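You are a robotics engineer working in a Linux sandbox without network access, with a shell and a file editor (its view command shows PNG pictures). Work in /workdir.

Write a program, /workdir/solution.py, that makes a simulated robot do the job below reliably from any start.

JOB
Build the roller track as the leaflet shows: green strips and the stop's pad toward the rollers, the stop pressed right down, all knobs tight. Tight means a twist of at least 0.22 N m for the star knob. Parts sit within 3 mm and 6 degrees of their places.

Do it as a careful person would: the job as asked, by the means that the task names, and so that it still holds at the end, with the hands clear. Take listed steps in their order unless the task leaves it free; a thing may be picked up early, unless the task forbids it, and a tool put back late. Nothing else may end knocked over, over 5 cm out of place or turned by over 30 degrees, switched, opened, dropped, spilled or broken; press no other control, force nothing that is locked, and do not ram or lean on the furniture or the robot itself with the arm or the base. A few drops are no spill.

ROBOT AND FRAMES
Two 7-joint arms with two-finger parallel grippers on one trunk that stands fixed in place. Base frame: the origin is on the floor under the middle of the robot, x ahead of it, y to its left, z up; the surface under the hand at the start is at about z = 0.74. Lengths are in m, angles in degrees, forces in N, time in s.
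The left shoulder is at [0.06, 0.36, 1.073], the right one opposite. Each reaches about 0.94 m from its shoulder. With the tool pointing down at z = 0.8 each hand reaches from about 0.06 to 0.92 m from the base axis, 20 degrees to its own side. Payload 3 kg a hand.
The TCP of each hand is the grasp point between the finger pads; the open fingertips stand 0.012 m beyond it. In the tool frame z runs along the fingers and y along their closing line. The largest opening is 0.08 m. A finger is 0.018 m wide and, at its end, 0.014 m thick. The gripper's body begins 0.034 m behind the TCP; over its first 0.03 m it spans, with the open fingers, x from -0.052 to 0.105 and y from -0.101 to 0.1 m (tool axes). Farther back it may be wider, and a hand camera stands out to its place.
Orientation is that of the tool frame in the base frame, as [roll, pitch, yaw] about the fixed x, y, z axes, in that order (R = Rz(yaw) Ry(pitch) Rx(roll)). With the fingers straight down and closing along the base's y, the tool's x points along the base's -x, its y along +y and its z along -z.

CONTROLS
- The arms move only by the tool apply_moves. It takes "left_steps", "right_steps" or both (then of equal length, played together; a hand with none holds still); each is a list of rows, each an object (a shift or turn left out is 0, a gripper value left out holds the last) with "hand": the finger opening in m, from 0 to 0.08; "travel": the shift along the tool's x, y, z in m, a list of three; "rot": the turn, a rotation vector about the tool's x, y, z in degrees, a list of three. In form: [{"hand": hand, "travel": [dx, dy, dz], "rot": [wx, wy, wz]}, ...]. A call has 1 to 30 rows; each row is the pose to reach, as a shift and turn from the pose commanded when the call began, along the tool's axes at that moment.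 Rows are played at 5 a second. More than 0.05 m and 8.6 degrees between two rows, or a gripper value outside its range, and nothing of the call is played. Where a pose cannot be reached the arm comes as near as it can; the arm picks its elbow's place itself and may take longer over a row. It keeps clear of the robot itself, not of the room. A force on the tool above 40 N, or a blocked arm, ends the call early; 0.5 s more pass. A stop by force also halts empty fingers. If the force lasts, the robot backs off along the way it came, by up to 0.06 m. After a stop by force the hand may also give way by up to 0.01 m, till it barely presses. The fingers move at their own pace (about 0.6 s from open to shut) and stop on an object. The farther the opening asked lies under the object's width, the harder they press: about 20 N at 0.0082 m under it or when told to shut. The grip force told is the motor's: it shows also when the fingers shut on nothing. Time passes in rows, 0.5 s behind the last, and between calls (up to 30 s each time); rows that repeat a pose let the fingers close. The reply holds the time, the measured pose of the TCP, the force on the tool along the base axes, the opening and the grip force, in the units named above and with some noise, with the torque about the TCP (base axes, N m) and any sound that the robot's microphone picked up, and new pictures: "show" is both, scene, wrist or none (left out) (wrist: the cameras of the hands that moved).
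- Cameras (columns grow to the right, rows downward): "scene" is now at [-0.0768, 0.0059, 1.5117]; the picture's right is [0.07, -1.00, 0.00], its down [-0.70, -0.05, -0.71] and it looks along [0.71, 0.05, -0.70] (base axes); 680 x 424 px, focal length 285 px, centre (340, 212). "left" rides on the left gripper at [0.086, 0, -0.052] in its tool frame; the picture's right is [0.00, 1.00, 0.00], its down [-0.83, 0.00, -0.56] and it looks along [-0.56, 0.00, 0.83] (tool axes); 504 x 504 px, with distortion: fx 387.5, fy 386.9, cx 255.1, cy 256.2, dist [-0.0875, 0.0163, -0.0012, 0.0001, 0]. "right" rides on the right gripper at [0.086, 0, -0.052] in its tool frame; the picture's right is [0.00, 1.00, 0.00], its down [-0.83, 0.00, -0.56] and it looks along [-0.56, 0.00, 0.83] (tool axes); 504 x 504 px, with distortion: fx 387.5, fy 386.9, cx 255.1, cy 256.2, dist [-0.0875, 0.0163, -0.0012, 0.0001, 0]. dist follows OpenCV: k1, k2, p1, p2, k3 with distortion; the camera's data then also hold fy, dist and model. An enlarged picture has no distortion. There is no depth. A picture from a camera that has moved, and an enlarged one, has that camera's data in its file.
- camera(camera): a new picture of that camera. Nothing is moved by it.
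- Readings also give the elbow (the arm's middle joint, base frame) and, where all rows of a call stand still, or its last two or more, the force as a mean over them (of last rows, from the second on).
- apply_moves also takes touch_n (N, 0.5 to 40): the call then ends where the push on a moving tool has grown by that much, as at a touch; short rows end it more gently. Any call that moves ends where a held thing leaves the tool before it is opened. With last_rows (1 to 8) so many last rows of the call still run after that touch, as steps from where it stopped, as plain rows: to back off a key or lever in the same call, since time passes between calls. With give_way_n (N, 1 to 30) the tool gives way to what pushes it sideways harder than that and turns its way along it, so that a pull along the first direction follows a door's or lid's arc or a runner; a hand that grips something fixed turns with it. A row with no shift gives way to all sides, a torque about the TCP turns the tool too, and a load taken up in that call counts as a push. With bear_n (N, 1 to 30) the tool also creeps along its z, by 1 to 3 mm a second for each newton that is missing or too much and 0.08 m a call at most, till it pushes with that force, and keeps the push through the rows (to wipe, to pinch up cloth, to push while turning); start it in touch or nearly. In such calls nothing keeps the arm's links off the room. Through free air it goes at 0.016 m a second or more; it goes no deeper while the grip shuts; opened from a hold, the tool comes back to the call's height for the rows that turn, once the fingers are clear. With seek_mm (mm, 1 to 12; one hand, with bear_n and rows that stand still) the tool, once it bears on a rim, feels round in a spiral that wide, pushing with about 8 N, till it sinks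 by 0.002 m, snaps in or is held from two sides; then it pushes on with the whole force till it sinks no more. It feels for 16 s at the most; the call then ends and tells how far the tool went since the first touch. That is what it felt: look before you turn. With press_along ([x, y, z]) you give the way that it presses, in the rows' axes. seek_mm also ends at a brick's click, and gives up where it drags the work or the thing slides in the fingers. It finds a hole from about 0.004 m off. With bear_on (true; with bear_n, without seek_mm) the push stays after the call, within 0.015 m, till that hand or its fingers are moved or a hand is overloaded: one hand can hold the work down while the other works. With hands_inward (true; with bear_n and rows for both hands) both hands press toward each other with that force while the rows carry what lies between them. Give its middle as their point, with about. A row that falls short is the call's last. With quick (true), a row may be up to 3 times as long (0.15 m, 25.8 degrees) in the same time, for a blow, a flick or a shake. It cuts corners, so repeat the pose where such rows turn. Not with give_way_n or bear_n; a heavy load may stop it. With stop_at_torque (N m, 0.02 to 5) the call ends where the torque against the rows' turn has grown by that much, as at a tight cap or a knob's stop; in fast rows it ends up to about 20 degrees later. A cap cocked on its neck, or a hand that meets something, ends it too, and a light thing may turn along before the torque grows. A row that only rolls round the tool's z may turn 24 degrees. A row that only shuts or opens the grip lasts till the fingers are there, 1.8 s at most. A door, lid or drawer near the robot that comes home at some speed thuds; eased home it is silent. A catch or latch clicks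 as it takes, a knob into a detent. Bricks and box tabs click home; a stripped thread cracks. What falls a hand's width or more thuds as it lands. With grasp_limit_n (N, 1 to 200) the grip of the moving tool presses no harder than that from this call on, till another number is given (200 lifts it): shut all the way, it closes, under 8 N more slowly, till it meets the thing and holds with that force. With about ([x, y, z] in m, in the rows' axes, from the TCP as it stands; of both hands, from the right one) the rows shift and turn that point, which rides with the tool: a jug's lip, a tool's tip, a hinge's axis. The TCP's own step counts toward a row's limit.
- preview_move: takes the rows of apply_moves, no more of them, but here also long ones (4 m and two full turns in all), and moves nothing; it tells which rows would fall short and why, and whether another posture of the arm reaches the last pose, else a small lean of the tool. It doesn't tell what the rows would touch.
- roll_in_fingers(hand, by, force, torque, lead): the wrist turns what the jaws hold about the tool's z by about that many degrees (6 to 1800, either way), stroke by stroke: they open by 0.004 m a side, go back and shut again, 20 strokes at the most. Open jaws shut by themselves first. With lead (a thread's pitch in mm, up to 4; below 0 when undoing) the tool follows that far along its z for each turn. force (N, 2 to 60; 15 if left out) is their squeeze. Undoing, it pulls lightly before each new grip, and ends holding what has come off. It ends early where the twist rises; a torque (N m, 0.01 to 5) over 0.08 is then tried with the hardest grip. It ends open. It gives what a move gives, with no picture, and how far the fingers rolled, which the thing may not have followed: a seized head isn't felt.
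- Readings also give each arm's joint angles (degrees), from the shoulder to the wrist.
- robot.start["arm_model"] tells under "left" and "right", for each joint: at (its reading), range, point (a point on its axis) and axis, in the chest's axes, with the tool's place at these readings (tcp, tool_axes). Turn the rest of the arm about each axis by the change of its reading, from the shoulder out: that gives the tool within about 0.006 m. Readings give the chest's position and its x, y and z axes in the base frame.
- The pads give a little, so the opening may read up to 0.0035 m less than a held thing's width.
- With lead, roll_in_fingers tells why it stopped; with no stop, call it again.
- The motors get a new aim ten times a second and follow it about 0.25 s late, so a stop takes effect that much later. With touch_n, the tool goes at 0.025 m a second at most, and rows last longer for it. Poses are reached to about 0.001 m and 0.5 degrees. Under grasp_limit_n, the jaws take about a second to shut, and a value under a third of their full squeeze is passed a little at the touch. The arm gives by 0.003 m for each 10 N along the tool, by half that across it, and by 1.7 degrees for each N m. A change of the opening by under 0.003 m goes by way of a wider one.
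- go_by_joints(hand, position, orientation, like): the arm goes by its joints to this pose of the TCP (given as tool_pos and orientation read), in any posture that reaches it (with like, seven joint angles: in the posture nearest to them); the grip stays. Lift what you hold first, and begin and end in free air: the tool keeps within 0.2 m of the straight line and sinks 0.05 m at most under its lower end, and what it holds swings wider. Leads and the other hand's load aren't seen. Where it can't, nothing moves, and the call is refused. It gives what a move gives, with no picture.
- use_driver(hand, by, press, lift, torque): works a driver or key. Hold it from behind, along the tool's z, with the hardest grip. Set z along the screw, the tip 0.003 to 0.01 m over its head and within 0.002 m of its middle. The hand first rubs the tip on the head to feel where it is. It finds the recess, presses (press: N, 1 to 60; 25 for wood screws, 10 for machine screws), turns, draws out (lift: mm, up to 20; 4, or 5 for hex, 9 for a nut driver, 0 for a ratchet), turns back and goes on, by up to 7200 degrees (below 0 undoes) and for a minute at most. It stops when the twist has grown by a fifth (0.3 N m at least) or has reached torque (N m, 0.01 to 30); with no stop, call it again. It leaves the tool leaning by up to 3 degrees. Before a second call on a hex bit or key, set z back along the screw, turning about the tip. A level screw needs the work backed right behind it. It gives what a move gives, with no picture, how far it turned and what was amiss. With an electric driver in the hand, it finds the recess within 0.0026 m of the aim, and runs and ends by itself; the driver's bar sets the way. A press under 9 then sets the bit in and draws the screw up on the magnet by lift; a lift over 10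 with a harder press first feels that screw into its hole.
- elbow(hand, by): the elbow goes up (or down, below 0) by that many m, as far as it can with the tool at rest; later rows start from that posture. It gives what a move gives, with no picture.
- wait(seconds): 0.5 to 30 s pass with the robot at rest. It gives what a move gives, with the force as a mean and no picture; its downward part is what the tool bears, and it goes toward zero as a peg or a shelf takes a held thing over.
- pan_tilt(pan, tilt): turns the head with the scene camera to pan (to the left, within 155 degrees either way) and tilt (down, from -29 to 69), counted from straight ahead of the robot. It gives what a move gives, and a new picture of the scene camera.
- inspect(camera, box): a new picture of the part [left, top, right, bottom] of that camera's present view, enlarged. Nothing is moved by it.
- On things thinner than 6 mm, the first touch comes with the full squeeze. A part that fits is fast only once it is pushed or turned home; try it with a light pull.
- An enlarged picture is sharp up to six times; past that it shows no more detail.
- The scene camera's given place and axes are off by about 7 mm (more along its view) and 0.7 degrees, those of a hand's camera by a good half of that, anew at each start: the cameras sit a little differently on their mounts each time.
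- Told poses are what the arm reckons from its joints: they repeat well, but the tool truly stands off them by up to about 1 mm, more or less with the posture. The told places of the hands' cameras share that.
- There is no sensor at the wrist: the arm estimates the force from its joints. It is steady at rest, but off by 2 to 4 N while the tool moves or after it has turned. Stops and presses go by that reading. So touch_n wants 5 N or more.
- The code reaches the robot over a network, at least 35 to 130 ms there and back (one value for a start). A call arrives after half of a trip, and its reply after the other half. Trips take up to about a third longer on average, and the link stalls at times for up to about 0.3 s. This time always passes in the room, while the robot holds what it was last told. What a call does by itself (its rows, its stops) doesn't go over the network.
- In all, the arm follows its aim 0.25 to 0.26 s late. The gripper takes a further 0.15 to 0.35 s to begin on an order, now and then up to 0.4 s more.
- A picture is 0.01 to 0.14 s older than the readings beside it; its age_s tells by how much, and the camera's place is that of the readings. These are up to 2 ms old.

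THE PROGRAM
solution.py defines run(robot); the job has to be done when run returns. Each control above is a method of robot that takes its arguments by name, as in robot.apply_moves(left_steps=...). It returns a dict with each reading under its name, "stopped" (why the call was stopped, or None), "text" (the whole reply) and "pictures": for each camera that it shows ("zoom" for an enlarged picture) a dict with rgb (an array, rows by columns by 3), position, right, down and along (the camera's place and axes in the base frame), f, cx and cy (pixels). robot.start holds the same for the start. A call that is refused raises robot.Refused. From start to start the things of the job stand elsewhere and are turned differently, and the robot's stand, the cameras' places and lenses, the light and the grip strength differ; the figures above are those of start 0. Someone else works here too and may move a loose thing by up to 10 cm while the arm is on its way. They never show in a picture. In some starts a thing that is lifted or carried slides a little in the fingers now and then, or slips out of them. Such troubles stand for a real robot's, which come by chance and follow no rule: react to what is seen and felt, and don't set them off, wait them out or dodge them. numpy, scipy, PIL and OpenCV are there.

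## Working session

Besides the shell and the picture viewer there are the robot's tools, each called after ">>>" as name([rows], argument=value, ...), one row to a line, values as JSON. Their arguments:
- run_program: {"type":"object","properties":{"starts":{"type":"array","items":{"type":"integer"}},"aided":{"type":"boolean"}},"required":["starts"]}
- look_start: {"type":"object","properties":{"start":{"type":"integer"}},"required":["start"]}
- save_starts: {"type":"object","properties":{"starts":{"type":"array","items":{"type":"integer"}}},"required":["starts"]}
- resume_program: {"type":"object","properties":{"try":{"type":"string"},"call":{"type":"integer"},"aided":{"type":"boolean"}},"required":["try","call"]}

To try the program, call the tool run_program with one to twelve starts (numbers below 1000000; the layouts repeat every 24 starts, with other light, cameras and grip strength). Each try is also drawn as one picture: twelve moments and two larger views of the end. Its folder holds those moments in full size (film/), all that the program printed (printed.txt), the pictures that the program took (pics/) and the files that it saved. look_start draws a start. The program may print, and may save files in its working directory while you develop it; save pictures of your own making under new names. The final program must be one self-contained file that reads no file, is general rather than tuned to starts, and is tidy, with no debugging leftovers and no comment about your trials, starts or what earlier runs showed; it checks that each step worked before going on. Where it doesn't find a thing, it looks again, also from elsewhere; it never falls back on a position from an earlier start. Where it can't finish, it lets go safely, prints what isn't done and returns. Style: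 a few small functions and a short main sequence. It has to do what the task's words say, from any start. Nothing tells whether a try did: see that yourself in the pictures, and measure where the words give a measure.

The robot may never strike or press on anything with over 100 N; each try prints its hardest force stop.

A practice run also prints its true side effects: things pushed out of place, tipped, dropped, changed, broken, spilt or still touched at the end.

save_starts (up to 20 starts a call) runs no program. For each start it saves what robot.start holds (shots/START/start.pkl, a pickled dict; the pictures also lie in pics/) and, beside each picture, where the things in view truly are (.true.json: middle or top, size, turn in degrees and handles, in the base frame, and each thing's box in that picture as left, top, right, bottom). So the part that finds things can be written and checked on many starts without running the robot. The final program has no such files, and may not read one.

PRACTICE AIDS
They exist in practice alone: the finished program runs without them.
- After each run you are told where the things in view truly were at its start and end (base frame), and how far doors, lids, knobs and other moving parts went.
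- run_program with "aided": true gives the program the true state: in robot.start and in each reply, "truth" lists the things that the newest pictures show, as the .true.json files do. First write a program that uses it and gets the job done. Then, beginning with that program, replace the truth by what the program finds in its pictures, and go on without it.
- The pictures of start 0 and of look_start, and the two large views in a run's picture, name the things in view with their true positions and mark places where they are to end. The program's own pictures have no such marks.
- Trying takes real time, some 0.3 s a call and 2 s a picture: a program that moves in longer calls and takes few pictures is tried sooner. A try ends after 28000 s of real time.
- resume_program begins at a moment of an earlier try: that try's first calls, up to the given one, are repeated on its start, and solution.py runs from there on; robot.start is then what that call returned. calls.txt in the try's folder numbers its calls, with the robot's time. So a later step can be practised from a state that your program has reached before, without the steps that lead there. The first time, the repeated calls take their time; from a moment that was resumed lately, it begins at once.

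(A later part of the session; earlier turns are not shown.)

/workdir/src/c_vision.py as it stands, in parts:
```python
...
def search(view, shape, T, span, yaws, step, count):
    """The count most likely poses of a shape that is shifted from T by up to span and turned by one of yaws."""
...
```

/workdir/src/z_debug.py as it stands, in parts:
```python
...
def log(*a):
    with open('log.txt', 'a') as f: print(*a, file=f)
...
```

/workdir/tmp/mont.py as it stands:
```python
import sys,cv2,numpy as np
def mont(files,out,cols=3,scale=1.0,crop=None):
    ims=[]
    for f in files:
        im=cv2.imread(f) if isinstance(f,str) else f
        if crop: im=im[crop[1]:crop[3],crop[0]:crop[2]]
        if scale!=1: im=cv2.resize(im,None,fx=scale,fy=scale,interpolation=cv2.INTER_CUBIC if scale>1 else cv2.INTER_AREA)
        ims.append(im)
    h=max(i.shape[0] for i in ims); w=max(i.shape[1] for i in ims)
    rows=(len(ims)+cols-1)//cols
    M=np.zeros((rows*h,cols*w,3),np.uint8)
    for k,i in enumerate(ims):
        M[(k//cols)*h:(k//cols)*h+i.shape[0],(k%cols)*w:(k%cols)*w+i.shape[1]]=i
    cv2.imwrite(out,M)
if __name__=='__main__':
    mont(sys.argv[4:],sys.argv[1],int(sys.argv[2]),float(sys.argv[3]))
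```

```bash
cd /workdir && dev/lbQ 024_start40 365 413 | grep -v see_knob | awk 'NR%3!=2' | cut -c1-130 | tail -22; cd runs/024_start40; python3 ../../tmp/mont.py ../../tmp/a.png 4 0.5 o_0300_l.jpg o_0376_l.jpg o_0400_l.jpg o_0416_l.jpg
```

```text
 #371 l 630.5 [78 105.9 88.8] 6 34.7 F [0.1 1.4 -0.7] M [-0.07 -0.05 0.05] w 46.2 0.1 q [13 72 7 49 -36 30 -134]
 #373 l 633.1 [79.3 112.4 88.6] -40 34.7 F [1.4 7.3 0.5] M [0.23 -0.16 0.11] w 32.3 26.2 q [-5 79 40 48 -30 31 -203]
 #375 l 636.5 [77.7 106.3 88.7] 5.7 34.8 F [2.7 1.3 0] M [-0.03 0.26 -0.10] w 46.4 0.1 q [13 72 7 49 -36 30 -134]
 #377 l 639 [78.4 112.7 88.5] -40.1 34.6 F [-1.9 12.4 1.2] M [-0.05 -0.29 0.06] w 32.3 26 q [-5 79 40 49 -31 30 -202]
 #379 l 642.2 [77.9 105.2 89.6] 5.7 34.9 F [-0.4 -0.2 -0.5] M [-0.08 -0.07 0.04] w 46.4 0.1 q [13 72 7 49 -36 30 -134]
 #381 l 645 [79 112.6 89.5] -40.1 34.8 F [-2.5 12.8 -0.2] M [0.06 -0.24 0.12] w 32.9 26.1 q [-5 79 40 49 -31 31 -203]
 #383 l 648.9 [78.4 104.1 89.3] 6.2 34.8 F [-1.6 0.3 -1.2] M [-0.02 -0.04 0.14] w 46 0.8 q [13 72 7 48 -36 30 -134]
 #385 l 651.4 [79.1 112.3 89.1] -40.1 34.7 F [0.1 14.2 0.7] M [0.14 -0.02 -0.03] w 32.1 25.1 q [-5 79 40 48 -31 31 -203]
 #387 l 654.8 [78.2 104.7 88.6] 6 34.7 F [2.2 3.6 -1.3] M [-0.05 0.02 -0.15] w 46.5 1.4 q [13 73 7 48 -36 30 -134]
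 #389 l 657.6 [79.6 111.9 88.4] -39.7 34.4 F [0.6 12.5 3.1] M [0.15 -0.24 0.12] w 32.5 26.4 q [-5 80 40 48 -31 31 -202]
 #391 l 661.4 [77 104.2 90.6] 5.6 35.6 F [-2.1 0.3 1.3] M [0.21 -0.03 0.11] w 46.8 0.4 q [13 72 6 50 -36 28 -133]
 #393 l 664.2 [78.2 113.1 89.5] -40 35.1 F [-2.1 13.6 0.8] M [0.17 -0.32 0.10] w 33.1 25.6 q [-6 79 41 50 -31 30 -203]
 #395 l 668.3 [78.2 104.1 89.3] 5.7 35 F [1 0.5 0.9] M [0.10 0.00 -0.02] w 46.5 1.2 q [13 72 7 49 -36 29 -134]
 #397 l 671 [79.6 112.1 89] -39.9 34.6 F [-2.6 15.3 0] M [0.16 -0.24 0.04] w 31.9 25.6 q [-5 80 40 48 -31 31 -203]
 #399 l 675 [77.4 104 89.4] 5.8 34.8 F [1.9 5.3 -2.5] M [-0.22 0.05 -0.03] w 46.5 1.4 q [13 72 7 49 -36 30 -134]
 #401 l 677.4 [78.7 112.7 89.1] -39.9 34.4 F [-6.2 14.9 1.5] M [0.45 -0.37 -0.03] w 32.1 25.1 q [-5 79 40 48 -31 31 -202]
 #403 l 681.5 [77.6 103.7 89.1] 5.5 34.9 F [-3 1.4 1.5] M [0.27 -0.08 0.03] w 46.6 0.9 q [13 72 7 49 -36 30 -134]
 #405 l 683.7 [78.3 111.9 88.9] -24.1 34.8 F [-7.4 14.6 0.4] M [0.15 -0.39 0.04] w 32.1 25.6 q [-0 74 28 53 -34 24 -177]
 #407 l 687.9 [78.7 104.2 89] 5.6 34.9 F [-0.1 5.5 -3.2] M [-0.09 -0.06 -0.12] w 46.9 2.3 q [13 73 7 48 -36 30 -134]
 #409 l 691.1 [79.4 111.7 88.8] -39.9 34.7 F [-2.6 15.1 1.7] M [0.17 -0.24 0.01] w 33 26.2 q [-5 80 40 48 -31 31 -203]
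 #411 l 694.9 [78.2 104.1 89.5] 5.7 34.9 F [-1.2 2.1 1.1] M [0.14 -0.11 -0.07] w 46.6 1.9 q [13 72 7 48 -36 30 -134]
 #413 l 697.1 [78.9 111.8 89.4] -24 34.9 F [-6.8 16.4 0.9] M [-0.01 -0.12 0.15] w 32.5 26.2 q [-0 74 28 53 -34 24 -177]
```

```bash
cd /workdir && for s in 26 35 47; do dev/lbQ 024_start$s 134 150 | sed -n '/STEP 8/,$p' | tail -n +4 | head -5| cut -c1-220; done; dev/lbQ 024_start31 134 180 | sed -n '/STEP 8/,$p' | tail -n +4 | sed -E 's/ M \[[^]]*\]//' | head -24; grep -h "out of reach" runs/024_start26/log.txt | head -1 | cut -c130-700
```

```text
 #137 l 240.7 [-89.7 350.7 331.5] 89.8 24.9 F [-1.1 -0.5 -1.1] M [-0.34 -0.26 0.15] w 39.2 0 q [25 27 -23 86 -16 72 -81]
 seen 0138_l stop [26.2 468.8 -0.6]-15:0.87
 #139 l 253.5 [-23.2 427.3 223.5] 137.1 20.9 F [-2.7 -0.7 -2.8] M [-0.52 -0.38 0.26] w 80.1 0.1 q [4 68 -22 28 4 100 -49] {'left hand out of reach, approached as far as the arm can': 'row 8 (row 8: the arm is stretched; 
TROUBLE 139 a pose is out of reach
 #140 l 254.5 [-23.2 427.7 222.8] 137.2 20.9 F [-3 -0.7 -2.2] M [-0.40 -0.36 0.21] w 80.1 0.1 q [4 68 -22 28 4 100 -49]
 #137 l 239.6 [-89.5 349.2 331.4] 90 25.1 F [-2.9 1.8 -1.5] M [0.08 -0.29 -0.13] w 39.3 0 q [25 26 -24 87 -16 72 -81]
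 seen 0138_l stop [25 457.7 0.5]25:0.81 [3.1 447.7 0.5]25:0.08
 #139 l 252.7 [-43.3 398.6 254.1] 141.4 24.7 F [-3.6 1.8 -2.2] M [-0.01 -0.15 -0.14] w 80.1 0.1 q [6 69 -23 20 5 111 -44] {'left hand out of reach, approached as far as the arm can': 'row 9 (row 9: the arm is stretched; 
TROUBLE 139 a pose is out of reach
 #140 l 253.7 [-43.6 398.5 254.3] 141.4 24.8 F [-5.1 3 -1.4] M [-0.04 -0.26 -0.24] w 80.1 0 q [6 69 -23 20 5 111 -44]
 #141 l 228.8 [-90.3 350.3 332.1] 90.1 24.8 F [0.1 0 1.2] M [0.13 0.24 -0.11] w 39.3 0.1 q [24 26 -23 87 -16 72 -81]
 seen 0142_l stop [-3.4 442.3 0.6]31:0.83 [-3.3 442.3 0.5]-149:0.80
 #143 l 241.5 [-52.7 395.9 244.5] 150.4 24.8 F [2.6 1.8 0.4] M [0.13 0.16 -0.11] w 79.4 0.1 q [6 66 -22 26 6 110 -36] {'left hand out of reach, approached as far as the arm can': 'row 10 (row 10: the arm is stretched; sh
TROUBLE 143 a pose is out of reach
 #144 l 242.4 [-52.4 396.3 244.7] 150.4 24.8 F [2.3 1.1 2.1] M [0.16 0.06 -0.14] w 79.4 0 q [6 66 -22 26 6 110 -36]
 #146 l 234.1 [-89.8 349.6 331.7] 89.9 25.1 F [-0.9 0.9 1.9] w 39.2 0.1 q [25 26 -24 86 -16 72 -81]
 seen 0147_l stop [-108.3 450.6 -0.1]-39:0.89 [-108.4 450.3 0.2]141:0.74
 #148 l 247.1 [-105.3 442.1 159.1] -38.9 9.1 F [-2.6 0.3 0.8] w 79.9 0.1 q [-52 41 48 104 -33 44 -209]
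 seen 0149_l stop [-109.1 450.2 -0.4]-39:0.79 [-109.1 450.1 -0.4]141:0.66 [-109.1 450.2 -0.4]141:0.66 [-121.5 460.1 0]-39:0.08
 #150 l 249.5 [-105.9 452 86.2] -38.9 27.9 F [-0.2 -0.1 0.1] w 48.1 0 q [-64 59 54 109 -48 23 -208]
 #151 l 252.7 [-106.3 453.1 41.8] -38.9 27.9 F [-0.7 0.8 1.6] w 48.1 0.1 q [-64 66 53 105 -57 23 -204]
  take 0152_l STOP n2 d [0.3 -0.4 -0.5] [0 0 0] at [-108.8 449.7 -0.9] [0 0.1 -39] q 0.74
 #153 l 254.1 [-106.3 453 41.8] -38.9 28 F [-0.9 0.3 1.4] w 31.9 33.8 q [-64 66 53 105 -57 23 -204]
 #154 l 260.8 [-87.8 173.9 150.3] 151.9 27.9 F [0.9 3.2 -2.1] w 31.9 34.1 q [10 73 23 27 -26 110 -8] {'left hand out of reach, approached as far as the arm can': 'row 29 (row 29: the arm is stretche
TROUBLE 154 a pose is out of reach
 #155 l 267.1 [-106.4 452.8 61.6] -38.6 28.1 F [-0.6 0.9 -1.9] w 31.9 34.1 q [-66 65 55 106 -57 25 -204]
 #156 l 269.2 [-105.7 453.6 42] -38.6 28.1 F [-0.2 -1.5 3] w 31.9 34.2 q [-65 67 53 105 -58 24 -204] TOUCH
 #157 l 270.5 [-105.7 453.7 42] -39 28.1 F [0 -2.5 3.5] w 41.8 0.1 q [-65 67 54 105 -58 24 -205]
 #158 l 272.1 [-106.2 452.7 101.8] -39.1 28.1 F [0.7 -1.3 0.5] w 41.8 0 q [-69 62 59 108 -54 28 -205]
 #159 l 273.4 [-106.1 452.3 200.5] -39 28 F [-1.7 0.9 2] w 41.8 0.2 q [-76 58 72 110 -51 38 -204]
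 #160 l 277.1 [-89.3 349.9 332.3] 90.3 25.1 F [0.5 0.5 0.5] w 41.8 0.1 q [26 26 -24 86 -16 72 -81]
 seen 0161_l stop [-108.4 450.7 -0.1]-39:0.89 [-108.6 450.4 0.3]141:0.72
 #162 l 290.4 [-104.8 442.1 158.3] -39.3 9.2 F [-1.1 -0.7 -0.1] w 79.9 0 q [-53 42 49 103 -34 45 -209]
 seen 0163_l stop [-109.1 450.5 -0.3]-39:0.75 [-109.1 450.5 -0.3]141:0.65 [-121.5 460.6 0]-39:0.08
 #164 l 292.9 [-107.4 452.4 87.2] -39.5 27.7 F [0.8 -1.1 -0.3] w 47.8 0.1 q [-64 58 54 109 -48 24 -209]
 #165 l 296 [-107.1 453.3 41.4] -39.5 27.7 F [-1.8 0.7 2] w 47.8 0 q [-64 67 53 105 -58 24 -204]
  take 0166_l STOP n2 d [-0.1 -0.4 -0.6] [0 0 0] at [-109.2 450.2 -0.9] [0 0 -39.1] q 0.77
 #167 l 298 [-107.1 453.4 41.4] -39.4 27.7 F [-1.4 0.6 2.8] w 31.9 33.6 q [-64 67 53 105 -58 24 -205]
 #168 l 304.8 [-87.4 170.9 150.7] 153.9 27.2 F [-0.6 3.1 -1.1] w 31.9 34.3 q [11 72 18 29 -21 108 -6] {'left hand out of reach, approached as far as the arm can': 'row 30 (row 30: the arm is stretch
9]  {'left hand out of reach, approached as far as the arm can': 'row 8 (row 8: the arm is stretched; short by 0.011 m and 3.0 degrees)'}
```

```bash
cd /workdir && dev/lbQ 024_start29 205 240 | sed -n '/STEP 12/,$p' | sed -E 's/ M \[[^]]*\]//' | cut -c1-150 | tail -n +7 | head -28; echo;  dev/lbQ 024_start34 260 300 | sed -n '/STEP 15/,$p' | sed -E 's/ M \[[^]]*\]//' | cut -c1-150 | head -22
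```

```text
STEP 15 start_knob left call 268 05:05:51
 #269 r 492.3 [-164.3 -0.4 199.9] -149.9 0.8 F [-1.6 -2 -0.2] w 42.9 0.2 q [52 39 -26 85 19 61 -9]
 #270 r 495.2 [-199.6 -399.2 260.2] -89.9 0.2 F [0.9 1.3 0.9] w 42.9 0.1 q [23 9 -27 119 5 53 -96]
 #271 l 499.7 [-209 -8.1 96.4] 9.7 34.9 F [-2.2 0.3 1.4] w 79.5 0 q [64 40 -33 115 -40 10 -91]
 seen 0272_l knob [-164.7 -1 -1.3]-10:0.73
 #273 l 501.1 [-165.6 -1.2 62.7] 10.1 34.8 F [0 0.2 2.6] w 48.8 0.1 q [56 47 -29 106 -37 9 -94]
 #274 l 503.5 [-164.3 -0.2 17.9] 10.2 34.9 F [-0.6 2 1.5] w 48.8 0.1 q [57 54 -30 103 -38 6 -91]
TROUBLE 275 the knob isn't seen where it should be
  take 0275_l KNOB n80 d [-3.5 6 -0.5] [0 0 0.1] at [-168.2 4.9 -1.8] [-1 -0.9 -10.1] q 0.01
 #276 l 506.4 [-164.3 0 17.7] 10.2 34.9 F [-1.1 1.6 1.3] w 58.8 0 q [57 54 -30 103 -38 6 -91]
 #277 l 508 [-164.5 -0.1 77.5] 10.2 34.9 F [-1 1.2 0.9] w 58.8 0 q [56 45 -28 107 -39 10 -94]
 #278 l 509.3 [-164.6 0.2 200.5] 10.1 34.9 F [-0.4 0.5 0.9] w 58.8 0.1 q [54 29 -25 110 -36 21 -104]
 #279 l 512 [-89.7 349.2 331.9] 90 25.1 F [-1.2 -1.6 2.1] w 58.8 0.1 q [26 26 -24 87 -16 71 -81]
 seen 0280_l knob [157.3 191.2 -0.5]0:0.26 [166.1 185.3 0.4]-30:0.26 [154.9 199.2 -0.2]-30:0.23 [159.7 194.1 0.1]15:0.23 [162.7 171.2 0
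 #281 l 516.9 [-193.4 280.2 427.8] -179.9 19.7 F [-3.4 -4.6 6.6] w 58.8 0 q [4 17 3 79 1 103 7]
 seen 0282_l knob [112 129.7 -0.2]-15:0.21 [162.4 205.7 0.2]-15:0.19 [-28.7 42.2 0.2]15:0.15 [-30.4 13.3 0.4]15:0.14 [-29.9 73.2 0.4]16
TROUBLE 283 refused go_by_joints it found no way there; nothing moved
 #284 l 519.5 [-192.8 279.8 427.2] -179.9 19.8 F [-3.6 -5.8 6.4] w 68.8 0.1 q [4 18 3 79 1 103 7]
 #285 l 521.2 [-192.7 279.9 487.7] -179.9 19.7 F [-3.4 -7.4 6.1] w 68.8 0.1 q [4 20 3 66 1 114 7]
 #286 l 524.1 [-89.9 349.5 332.2] 90.1 25 F [-0.3 -1 2.2] w 68.8 0 q [25 26 -24 86 -16 72 -81]
 seen 0287_l knob [161.6 194 0]15:0.25 [157.3 191.8 -0.6]1:0.22 [-80.4 159.9 -0.1]-16:0.17 [-78.7 152.6 -0.4]-1:0.17 [-79.8 137.7 0.1]1
 #288 l 528.8 [-193.2 279.8 427.1] -179.8 19.9 F [-2.5 -6.1 5.7] w 68.8 0.1 q [4 18 2 79 2 103 7]
```

```bash
cd /workdir && for s in 25 29 37; do grep -B3 -A12 'TROUBLE.*left the tool' runs/024_start$s/log.txt | grep 'left the tool; the c.*measured one $\|seen\|take' | sed -E 's/ M \[[^]]*\]//; s/ q \[[^]]*\]//; s/ +/ /g; s/; the comm.*one//' | cut -c1-190; echo; done; grep -h "left the tool" runs/024_*/log.txt | grep '#' | sed -E 's/.*measured one//'
```

```text
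 fit take 0075_r ROLLER n2 d [0.6 -0.3 -1.0] [-0.0 0.0 0.3] at [-5.9 -366.7 17.5] [-0.0 0.0 -7.3] q 0.75
 #77 r 128.6 [-27.2 -348.2 150.3] yaw -8.3 lean 20.3 F [-0.1 2.0 0.0] w 0.0 16.3 stopped in row 7 (right hand): the held thing left the tool 
 seen 0081_r steel roller [-6.7 -366.6 17.9]-7:0.60 [0.4 -314.6 18.1]-12:0.48 [8.8 -250.9 17.9]-8:0.47 [1.4 -308.6 17.5]-7:0.40 [-75.4 -134.2 18.1]-90:0.36 [-75.4 -134.2 18.2]90:0.35
 seen 0083_r steel roller [-6.8 -366.4 18.6]-7:0.62 [-7.2 -368.9 18.6]-10:0.47 [-6.5 -363.5 18.8]-4:0.41 [-7.7 -376.6 17.6]-6:0.15 [4.9 -368.0 17.9]-7:0.10
 fit take 0086_r ROLLER n2 d [0.6 -0.9 -0.7] [-0.0 0.0 0.3] at [-6.3 -367.3 17.9] [-0.0 0.0 -7.1] q 0.63
 fit take 0165_l STOP n2 d [-0.1 -0.1 -0.3] [-0.0 0.1 -0.0] at [-11.4 452.3 -0.1] [0.0 0.0 -31.3] q 0.65
 #167 l 288.6 [-22.9 365.1 150.9] yaw 137.2 lean 10.0 F [0.6 -1.0 -0.9] w 0.0 15.4 stopped in row 9 (left hand): the held thing left the tool 
 seen 0171_l stop [-47.9 471.5 -0.1]-23:0.90
 seen 0173_l stop [-47.4 471.9 0.1]-23:0.89 [-62.1 478.1 0.1]-23:0.06
 fit take 0176_l STOP n2 d [0.2 0.0 -0.4] [0.0 0.1 0.0] at [-47.3 472.0 -0.3] [0.0 0.0 -22.7] q 0.68
 fit take 0634_r KNOB n50 d [1.2 -0.2 -1.8] [-0.5 -0.0 0.3] at [-78.1 111.7 72.6] [-0.3 -0.1 -40.1] q 0.30
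 #636 r 1138.5 [-76.6 107.3 155.5] yaw -10.4 lean 35.8 F [1.7 -0.7 0.4] w 0.0 17.2 stopped in row 4 (right hand): the held thing left the tool 
 seen 0640_r knob [-125.6 -371.6 -0.2]-13:0.85 [77.3 -482.2 -0.2]16:0.67 [188.6 -90.1 -0.5]-29:0.25 [186.0 -72.9 -0.2]-29:0.21 [-75.9 -59.5 0.0]-30:0.21 [67.1 -483.7 -0.0]0:0.20
 seen 0642_r knob [-124.3 -371.3 -0.8]-11:0.65 [-132.2 -378.3 -0.3]-25:0.22 [-118.9 -363.4 -0.2]1:0.17 [-114.9 -373.2 -0.2]-12:0.12
 fit take 0645_r KNOB n2 d [0.5 -0.0 0.4] [-0.0 -0.0 0.0] at [-123.8 -371.4 -0.4] [0.0 -0.0 -10.7] q 0.61

 fit take 0212_l RAIL n2 d [0.7 -0.0 -0.0] [-0.0 0.0 -0.0] at [-255.2 235.5 -0.7] [-0.1 0.0 -93.9] q 0.92
 #214 l 370.0 [-243.2 226.8 149.9] yaw 94.0 lean 0.4 F [0.8 0.5 -1.9] w 0.0 31.6 stopped in row 8 (left hand): the held thing left the tool 
 seen 0218_l rail
 seen 0220_l rail [-56.6 -13.4 0.2]-90:0.50
 seen 0225_l rail

 fit take 0084_r ROLLER n2 d [0.6 -0.3 -1.0] [0.0 0.1 -0.6] at [-19.0 -315.9 16.1] [0.0 0.1 1.3] q 0.65
 #86 r 148.8 [-32.8 -283.1 148.9] yaw 1.5 lean 14.0 F [0.6 2.5 2.7] w 0.0 20.5 stopped in row 8 (right hand): the held thing left the tool 
 seen 0090_r steel roller [-16.2 -374.4 17.3]1:0.60 [-20.5 -318.2 17.6]-0:0.48 [-77.0 -134.5 17.8]90:0.43 [-76.9 -134.0 17.4]-90:0.39 [-16.3 -380.9 18.1]-4:0.37 [-19.9 -318.2 17.9]-7:0.26
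 seen 0092_r steel roller [-21.2 -315.6 17.0]2:0.47 [-21.1 -313.0 17.3]5:0.29 [-21.0 -320.0 17.4]-4:0.22 [-22.6 -306.8 17.0]13:0.20 [-21.7 -324.0 17.2]-10:0.16
 fit take 0095_r ROLLER n2 d [0.8 -0.3 -1.0] [-0.0 0.1 -0.0] at [-20.4 -315.8 16.0] [-0.0 0.1 1.6] q 0.59

 
 
 
 
 
 
```

```bash
cd /workdir/runs && ls 024_start29/pics | tail -30 | grep png | tr '\n' ' '; python3 ../tmp/mont.py ../tmp/a.png 3 0.8 024_start29/o_0207_l.jpg 024_start29/o_0218_l.jpg 024_start29/o_0220_l.jpg 024_start25/o_0160_l.jpg 024_start25/o_0171_l.jpg 024_start37/o_0092_r.jpg && echo ok
```

```text
229_right.png 230_left.png 233_right.png 234_left.png 237_right.png 238_left.png 242_left.png 245_left.png 248_left.png 254_left.png 257_left.png 262_left.png 265_left.png 270_left.png 273_left.png ok
```

View /workdir/tmp/a.png

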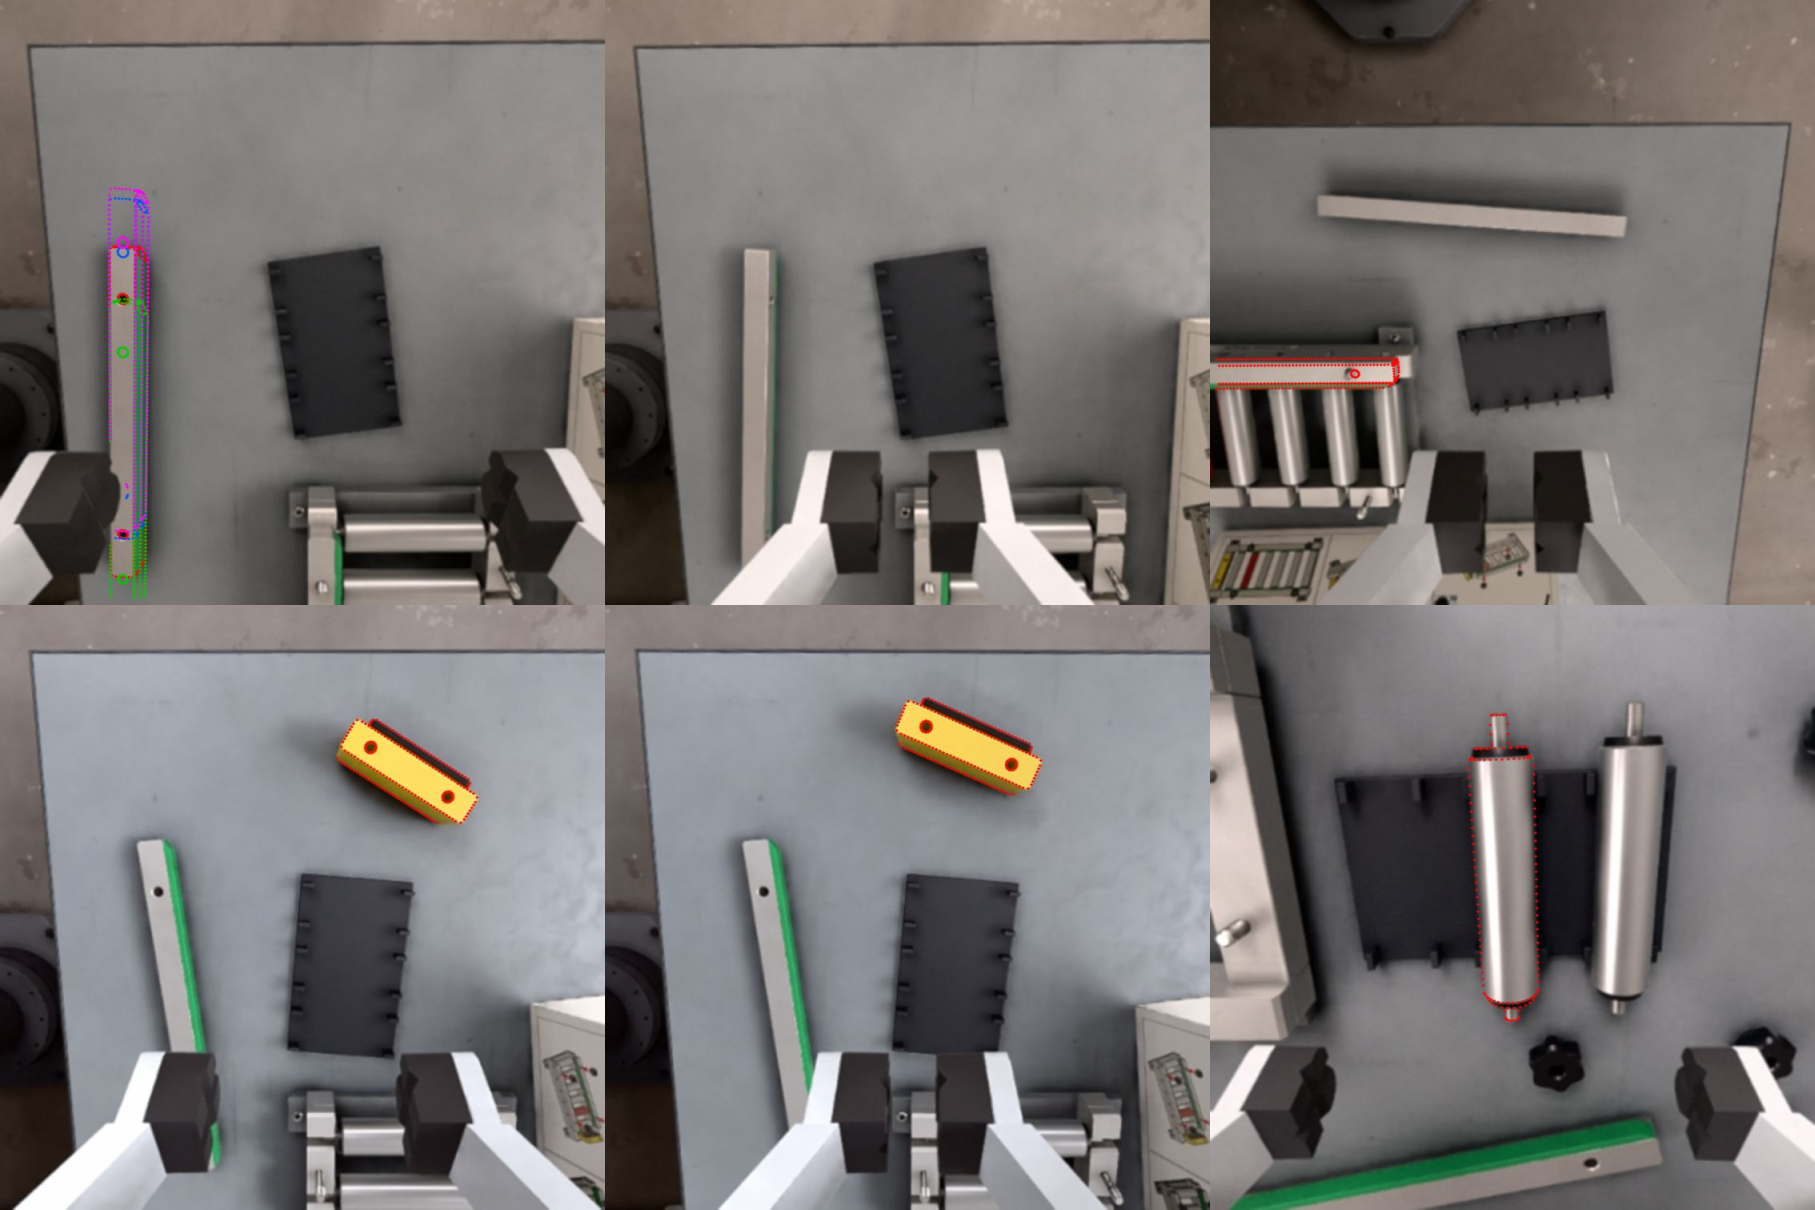

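```bash
cd /workdir && grep -o "#[0-9]* .*{'[^l].*" runs/024_*/log.txt | sed -E 's/ [lr] [0-9.]+ .*\{/ {/; s/runs.024_start//; s/.log.txt//' | cut -c1-110 | head -40; python3 - <<'E'
import re,glob,numpy as np
for f in sorted(glob.glob('/workdir/runs/024_*/log.txt')):
    for l in open(f):
        m=re.search(r'fit (measure|take) (\S+) (\S+) (n\d+) d \[(.*?)\] \[(.*?)\].* q (\S+)',l)
        if m:
            d=np.array(m[5].split(),float); r=np.array(m[6].split(),float)
            if m[3]=='KNOB': r[2]=0
            if np.linalg.norm(d)>4 or np.linalg.norm(r)>3.5 or float(m[7])<.33: print(f[23:25],*m.groups())
E
```

```text
25:#205 {'heard': 'snap'}
29:#175 {'heard': 'snap'}
31:#169 {'heard': 'thud'}
34:#181 {'heard': 'snap'}
37:#186 {'heard': 'snap'}
39:#175 {'heard': 'snap'}
40:#175 {'heard': 'snap'}
43:#179 {'heard': 'snap'}
45:#183 {'heard': 'snap'}
25 measure 0050_l ROLLER n20 -1.7 -0.3 0.9 0.3 4.7 0.3 0.43
25 measure 0057_l ROLLER n10 2.1 -0.2 -0.2 -0.2 -6.4 -0.3 0.47
25 measure 0294_l RAIL n2 -0.6 -0.2 -4.1 0.8 0.2 -0.3 0.75
25 take 0634_r KNOB n50 1.2 -0.2 -1.8 -0.5 -0.0 0.3 0.30
25 measure 0654_r KNOB n48 1.4 -0.3 0.1 -0.5 -1.7 -0.4 0.31
25 take 0746_r KNOB n72 2.6 -1.9 -1.0 -0.0 0.0 0.1 0.22
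34 take 0275_l KNOB n80 -3.5 6.0 -0.5 -0.0 -0.0 0.1 0.01
39 measure 0293_l KNOB n64 2.3 0.2 1.0 0.3 -0.5 0.1 0.25
40 measure 0275_l KNOB n38 -0.7 -0.3 0.1 -1.1 4.8 -0.9 0.35
43 take 0282_l KNOB n80 1.2 -1.9 -0.1 -0.0 -0.0 0.1 0.01
43 take 0630_r KNOB n56 0.3 -0.6 -2.7 -0.3 -0.1 1.2 0.28
```

```bash
cd /workdir && wc -l src/*.py && cat src/a_geom.py src/b_shapes.py
```

```text
   71 src/a_geom.py
  108 src/b_shapes.py
  142 src/c_vision.py
   92 src/d_hand.py
  138 src/e_skills.py
  196 src/f_steps.py
   99 src/z_debug.py
  846 total
"""Build the roller track: six rollers, the end stop, two guide rails and four star knobs.

Parts are found by fitting models of their edges to the pictures of the hand cameras.
Poses are 4 x 4 matrices in the axes of the track's frame: the origin on the table between the four studs,
x away from the robot, y to its left. Lengths are in mm, angles in degrees.
"""
from collections import namedtuple

import cv2
import numpy as np
from numpy.linalg import inv, norm
from scipy.spatial import ConvexHull
from scipy.spatial.transform import Rotation


class Trouble(Exception):
    """A step did not work."""


def check(condition, complaint):
    if not condition:
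        raise Trouble(complaint)


# ---------------------------------------------------------------- poses

def pose(shift=(0, 0, 0), turn=(0, 0, 0)):
    """Pose from a position and a rotation vector."""
    T = np.eye(4)
    T[:3, :3], T[:3, 3] = Rotation.from_rotvec(turn, degrees=True).as_matrix(), shift
    return T


def at(x=0, y=0, z=0, yaw=0):
    return pose((x, y, z), (0, 0, yaw))


def spot(T):
    return T[:3, 3].copy()


def turn_of(T):
    return Rotation.from_matrix(T[:3, :3]).as_rotvec(degrees=True)


def yaw_of(T):
    return np.degrees(np.arctan2(T[1, 0], T[0, 0]))


def turned(T, yaw):
    """T turned about the vertical through its origin."""
    return at(*spot(T), yaw) @ at(*-spot(T)) @ T


def wrap(angle, period=360):
    return (angle + period / 2) % period - period / 2


def apply(T, points):
    return np.asarray(points) @ T[:3, :3].T + T[:3, 3]


def unit(v):
    return v / np.maximum(norm(v, axis=-1, keepdims=True), 1e-12)


def grip(point=(0, 0, 0), yaw=0, lean=0):
    """Tool pose: the camera on the side that yaw names, the fingers leaning out that way."""
    return at(*point, yaw) @ pose(turn=(0, -lean, 0)) @ pose(turn=(180, 0, 0))


# ---------------------------------------------------------------- models of the parts

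def circle(radius, x=0, y=0, corners=24):
    angle = np.linspace(0, 2 * np.pi, corners, endpoint=False)
    return np.c_[x + radius * np.cos(angle), y + radius * np.sin(angle)]


def oblong(x0, x1, y0, y1):
    return [(x0, y0), (x1, y0), (x1, y1), (x0, y1)]


def bevelled(x, y, bevel):
    half = np.array([(x, y - bevel), (x - bevel, y), (bevel - x, y), (-x, y - bevel)])
    return np.r_[half, -half]


def solid(*levels, axis=2):
    """Corners of a solid whose outlines, given with their heights, are stacked along an axis."""
    return np.array([np.roll(np.c_[outline, np.full(len(outline), height)], axis + 1, axis=1)
                     for outline, height in levels], float)


def prism(outline, low, high, axis=2):
    return solid((outline, low), (outline, high), axis=axis)


class Shape:
    """A few solids, with points every step along their edges, and the rims of holes in the first one's top."""

    def __init__(self, step, *solids, holes=()):
        self.hulls = [np.unique(ConvexHull(s.reshape(-1, 3)).equations.round(5), axis=0) for s in solids]
        edges = [((x + radius * c, radius * s, z), (-s, c, 0), (0, 0, 1), (0, 0, -1), 0)
                 for x, z, radius in holes for c, s in circle(1, corners=16)]
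        for number, s in enumerate(solids):
            beside = np.roll(s, -1, 1)
            walls = unit(np.cross(beside[1:] - s[:-1], s[1:] - beside[:-1]))
            lid = np.broadcast_to(unit(np.cross(s[0], beside[0]).sum(0)), s[:1].shape)
            faces = np.concatenate([-lid, walls, lid])
            for group in (s, beside, faces[:-1], faces[1:]), (s[:-1], s[1:], walls, np.roll(walls, 1, 1)):
                for a, b, face, other in np.stack(group, 2).reshape(-1, 4, 3):
                    for point in np.linspace(a, b, int(norm(b - a) / step) + 3)[1:-1]:
                        edges.append((point, unit(b - a), face, other, number))
        points, _, face, other, _ = edges = [np.array(column) for column in zip(*edges)]
        seam = sum(self.holds(points + a * face + b * other) for a in (-0.2, 0.2) for b in (-0.2, 0.2)) == 2
        self.points, self.along, self.face, self.other, self.owner = [column[~seam] for column in edges]

    def holds(self, points):
        return np.any([(points @ hull[:, :3].T + hull[:, 3] < 0).all(1) for hull in self.hulls], 0)

    def hides(self, eye, points, owner=-1):
        """Which points lie behind one of the solids, their own apart."""
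        hidden = np.zeros(len(points), bool)
        for number, hull in enumerate(self.hulls):
            out, rate = points @ hull[:, :3].T + hull[:, 3] + 0.2, (eye - points) @ hull[:, :3].T + 1e-9
            enters, leaves = np.where(rate < 0, -out / rate, 0).max(1), np.where(rate > 0, -out / rate, 1).min(1)
            hidden |= (enters.clip(0) < leaves) & (owner != number)
        return hidden

    def edges(self, eye):
        """Points and directions of the outline and the sharp edges that show from eye."""
        sight = unit(eye - self.points)
        front, also = (self.face * sight).sum(1) > 0, (self.other * sight).sum(1) > 0
        sharp = (self.face * self.other).sum(1) < 0.85
        shown = np.flatnonzero(((front != also) | front & sharp) & (abs((sight * self.along).sum(1)) < 0.95))
        shown = shown[~self.hides(eye, self.points[shown], self.owner[shown])]
        return self.points[shown], self.along[shown]


def frame_shape():
    solids = [prism(oblong(-66, 66, -205.5, -176), 10, 36)] + [prism(oblong(-108, 108, y, y + 36), 0, 8) for y in (-201, 126)]
    for x in -90, 66:
        solids.append(prism(oblong(x, x + 24, -205.5, 168), 8, 36))
        for y in range(-168, 169, 56):
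            tooth = np.array([(-23.4, 36), (23.4, 36), (23.4, 46.4), (21.2, 50), (-21.2, 50), (-23.4, 46.4)]) + (y, 0)
            tooth[:, 0] = np.where(tooth[:, 0] < -168, -205.5, np.minimum(tooth[:, 0], 168))
            solids.append(prism(tooth, x, x + 24, axis=0))
    for x, y, top in [(x, y, 80) for x in (-79, 79) for y in (-112, 112)] + [(-35, -190, 52), (35, -190, 52)]:
        solids.append(solid(*[(circle(radius, x, y, 12), z) for radius, z in ((3.8, 36), (3.8, top - 2), (3, top))]))
    return Shape(6, *solids)


def star(radius):
    return circle(radius + 1.4 * np.cos(np.arange(72) * np.pi / 6), corners=72)


FRAME = frame_shape()
FINGER = Shape(99, solid((oblong(-13, 13, -1, 32), -40), (oblong(-10.5, 10.5, -1.5, 17), 13)))
ROLLER = Shape(4, prism(circle(15, corners=36), -59.8, 59.8, 0), prism(circle(12.9), -64.2, 64.2, 0),
               prism(circle(3.9, corners=16), -77.8, 77.8, 0))
STOP = Shape(3, prism(bevelled(55, 12.1, 2), 0, 52), prism(oblong(-44.3, 44.3, 12, 19.6), 27.6, 48.7),
             holes=[(-35, 51, 4.1), (35, 51, 4.1)])
RAIL = Shape(4, prism(bevelled(156, 11, 2), 0, 20), prism([(155, 11), (146.3, 16.7), (-146.3, 16.7), (-155, 11)], 5, 19.4),
             holes=[(-112, 18.8, 4.4), (112, 18.8, 4.4)])
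KNOB = Shape(99, solid((star(13.9), 8), (star(15.65), 9.7), (star(15.65), 19.7), (star(13.9), 22)), prism(circle(9), 0, 8),
             holes=[(0, 21.9, 5.3)])


def row(half, y, z):
    return np.linspace((-half, y, z), (half, y, z), 15)


# width: between the fingers; sight: from how far the camera sees all of it; marks: points by their colour
Part = namedtuple("Part", "name shape width sight rests yaws marks")
STEEL_ROLLER = Part("steel roller", ROLLER, 29, 230, [at(z=18)], range(-88, 90, 4), {"grey": row(50, 0, 0)})
BRAKE_ROLLER = STEEL_ROLLER._replace(name="red roller", marks={"red": row(50, 0, 0)})
END_STOP = Part("stop", STOP, 32, 200, [at()], range(-180, 180, 5), {"yellow": row(25, 0, 51), "black": row(38, 17, 47)})
GUIDE_RAIL = Part("rail", RAIL, 28, 330, [at()], range(-180, 180, 2), {"green": row(140, 14.5, 17), "grey": row(100, 0, 19)})
STAR_KNOB = Part("knob", KNOB, 33, 170, [at()], range(-30, 30, 15), {})
```

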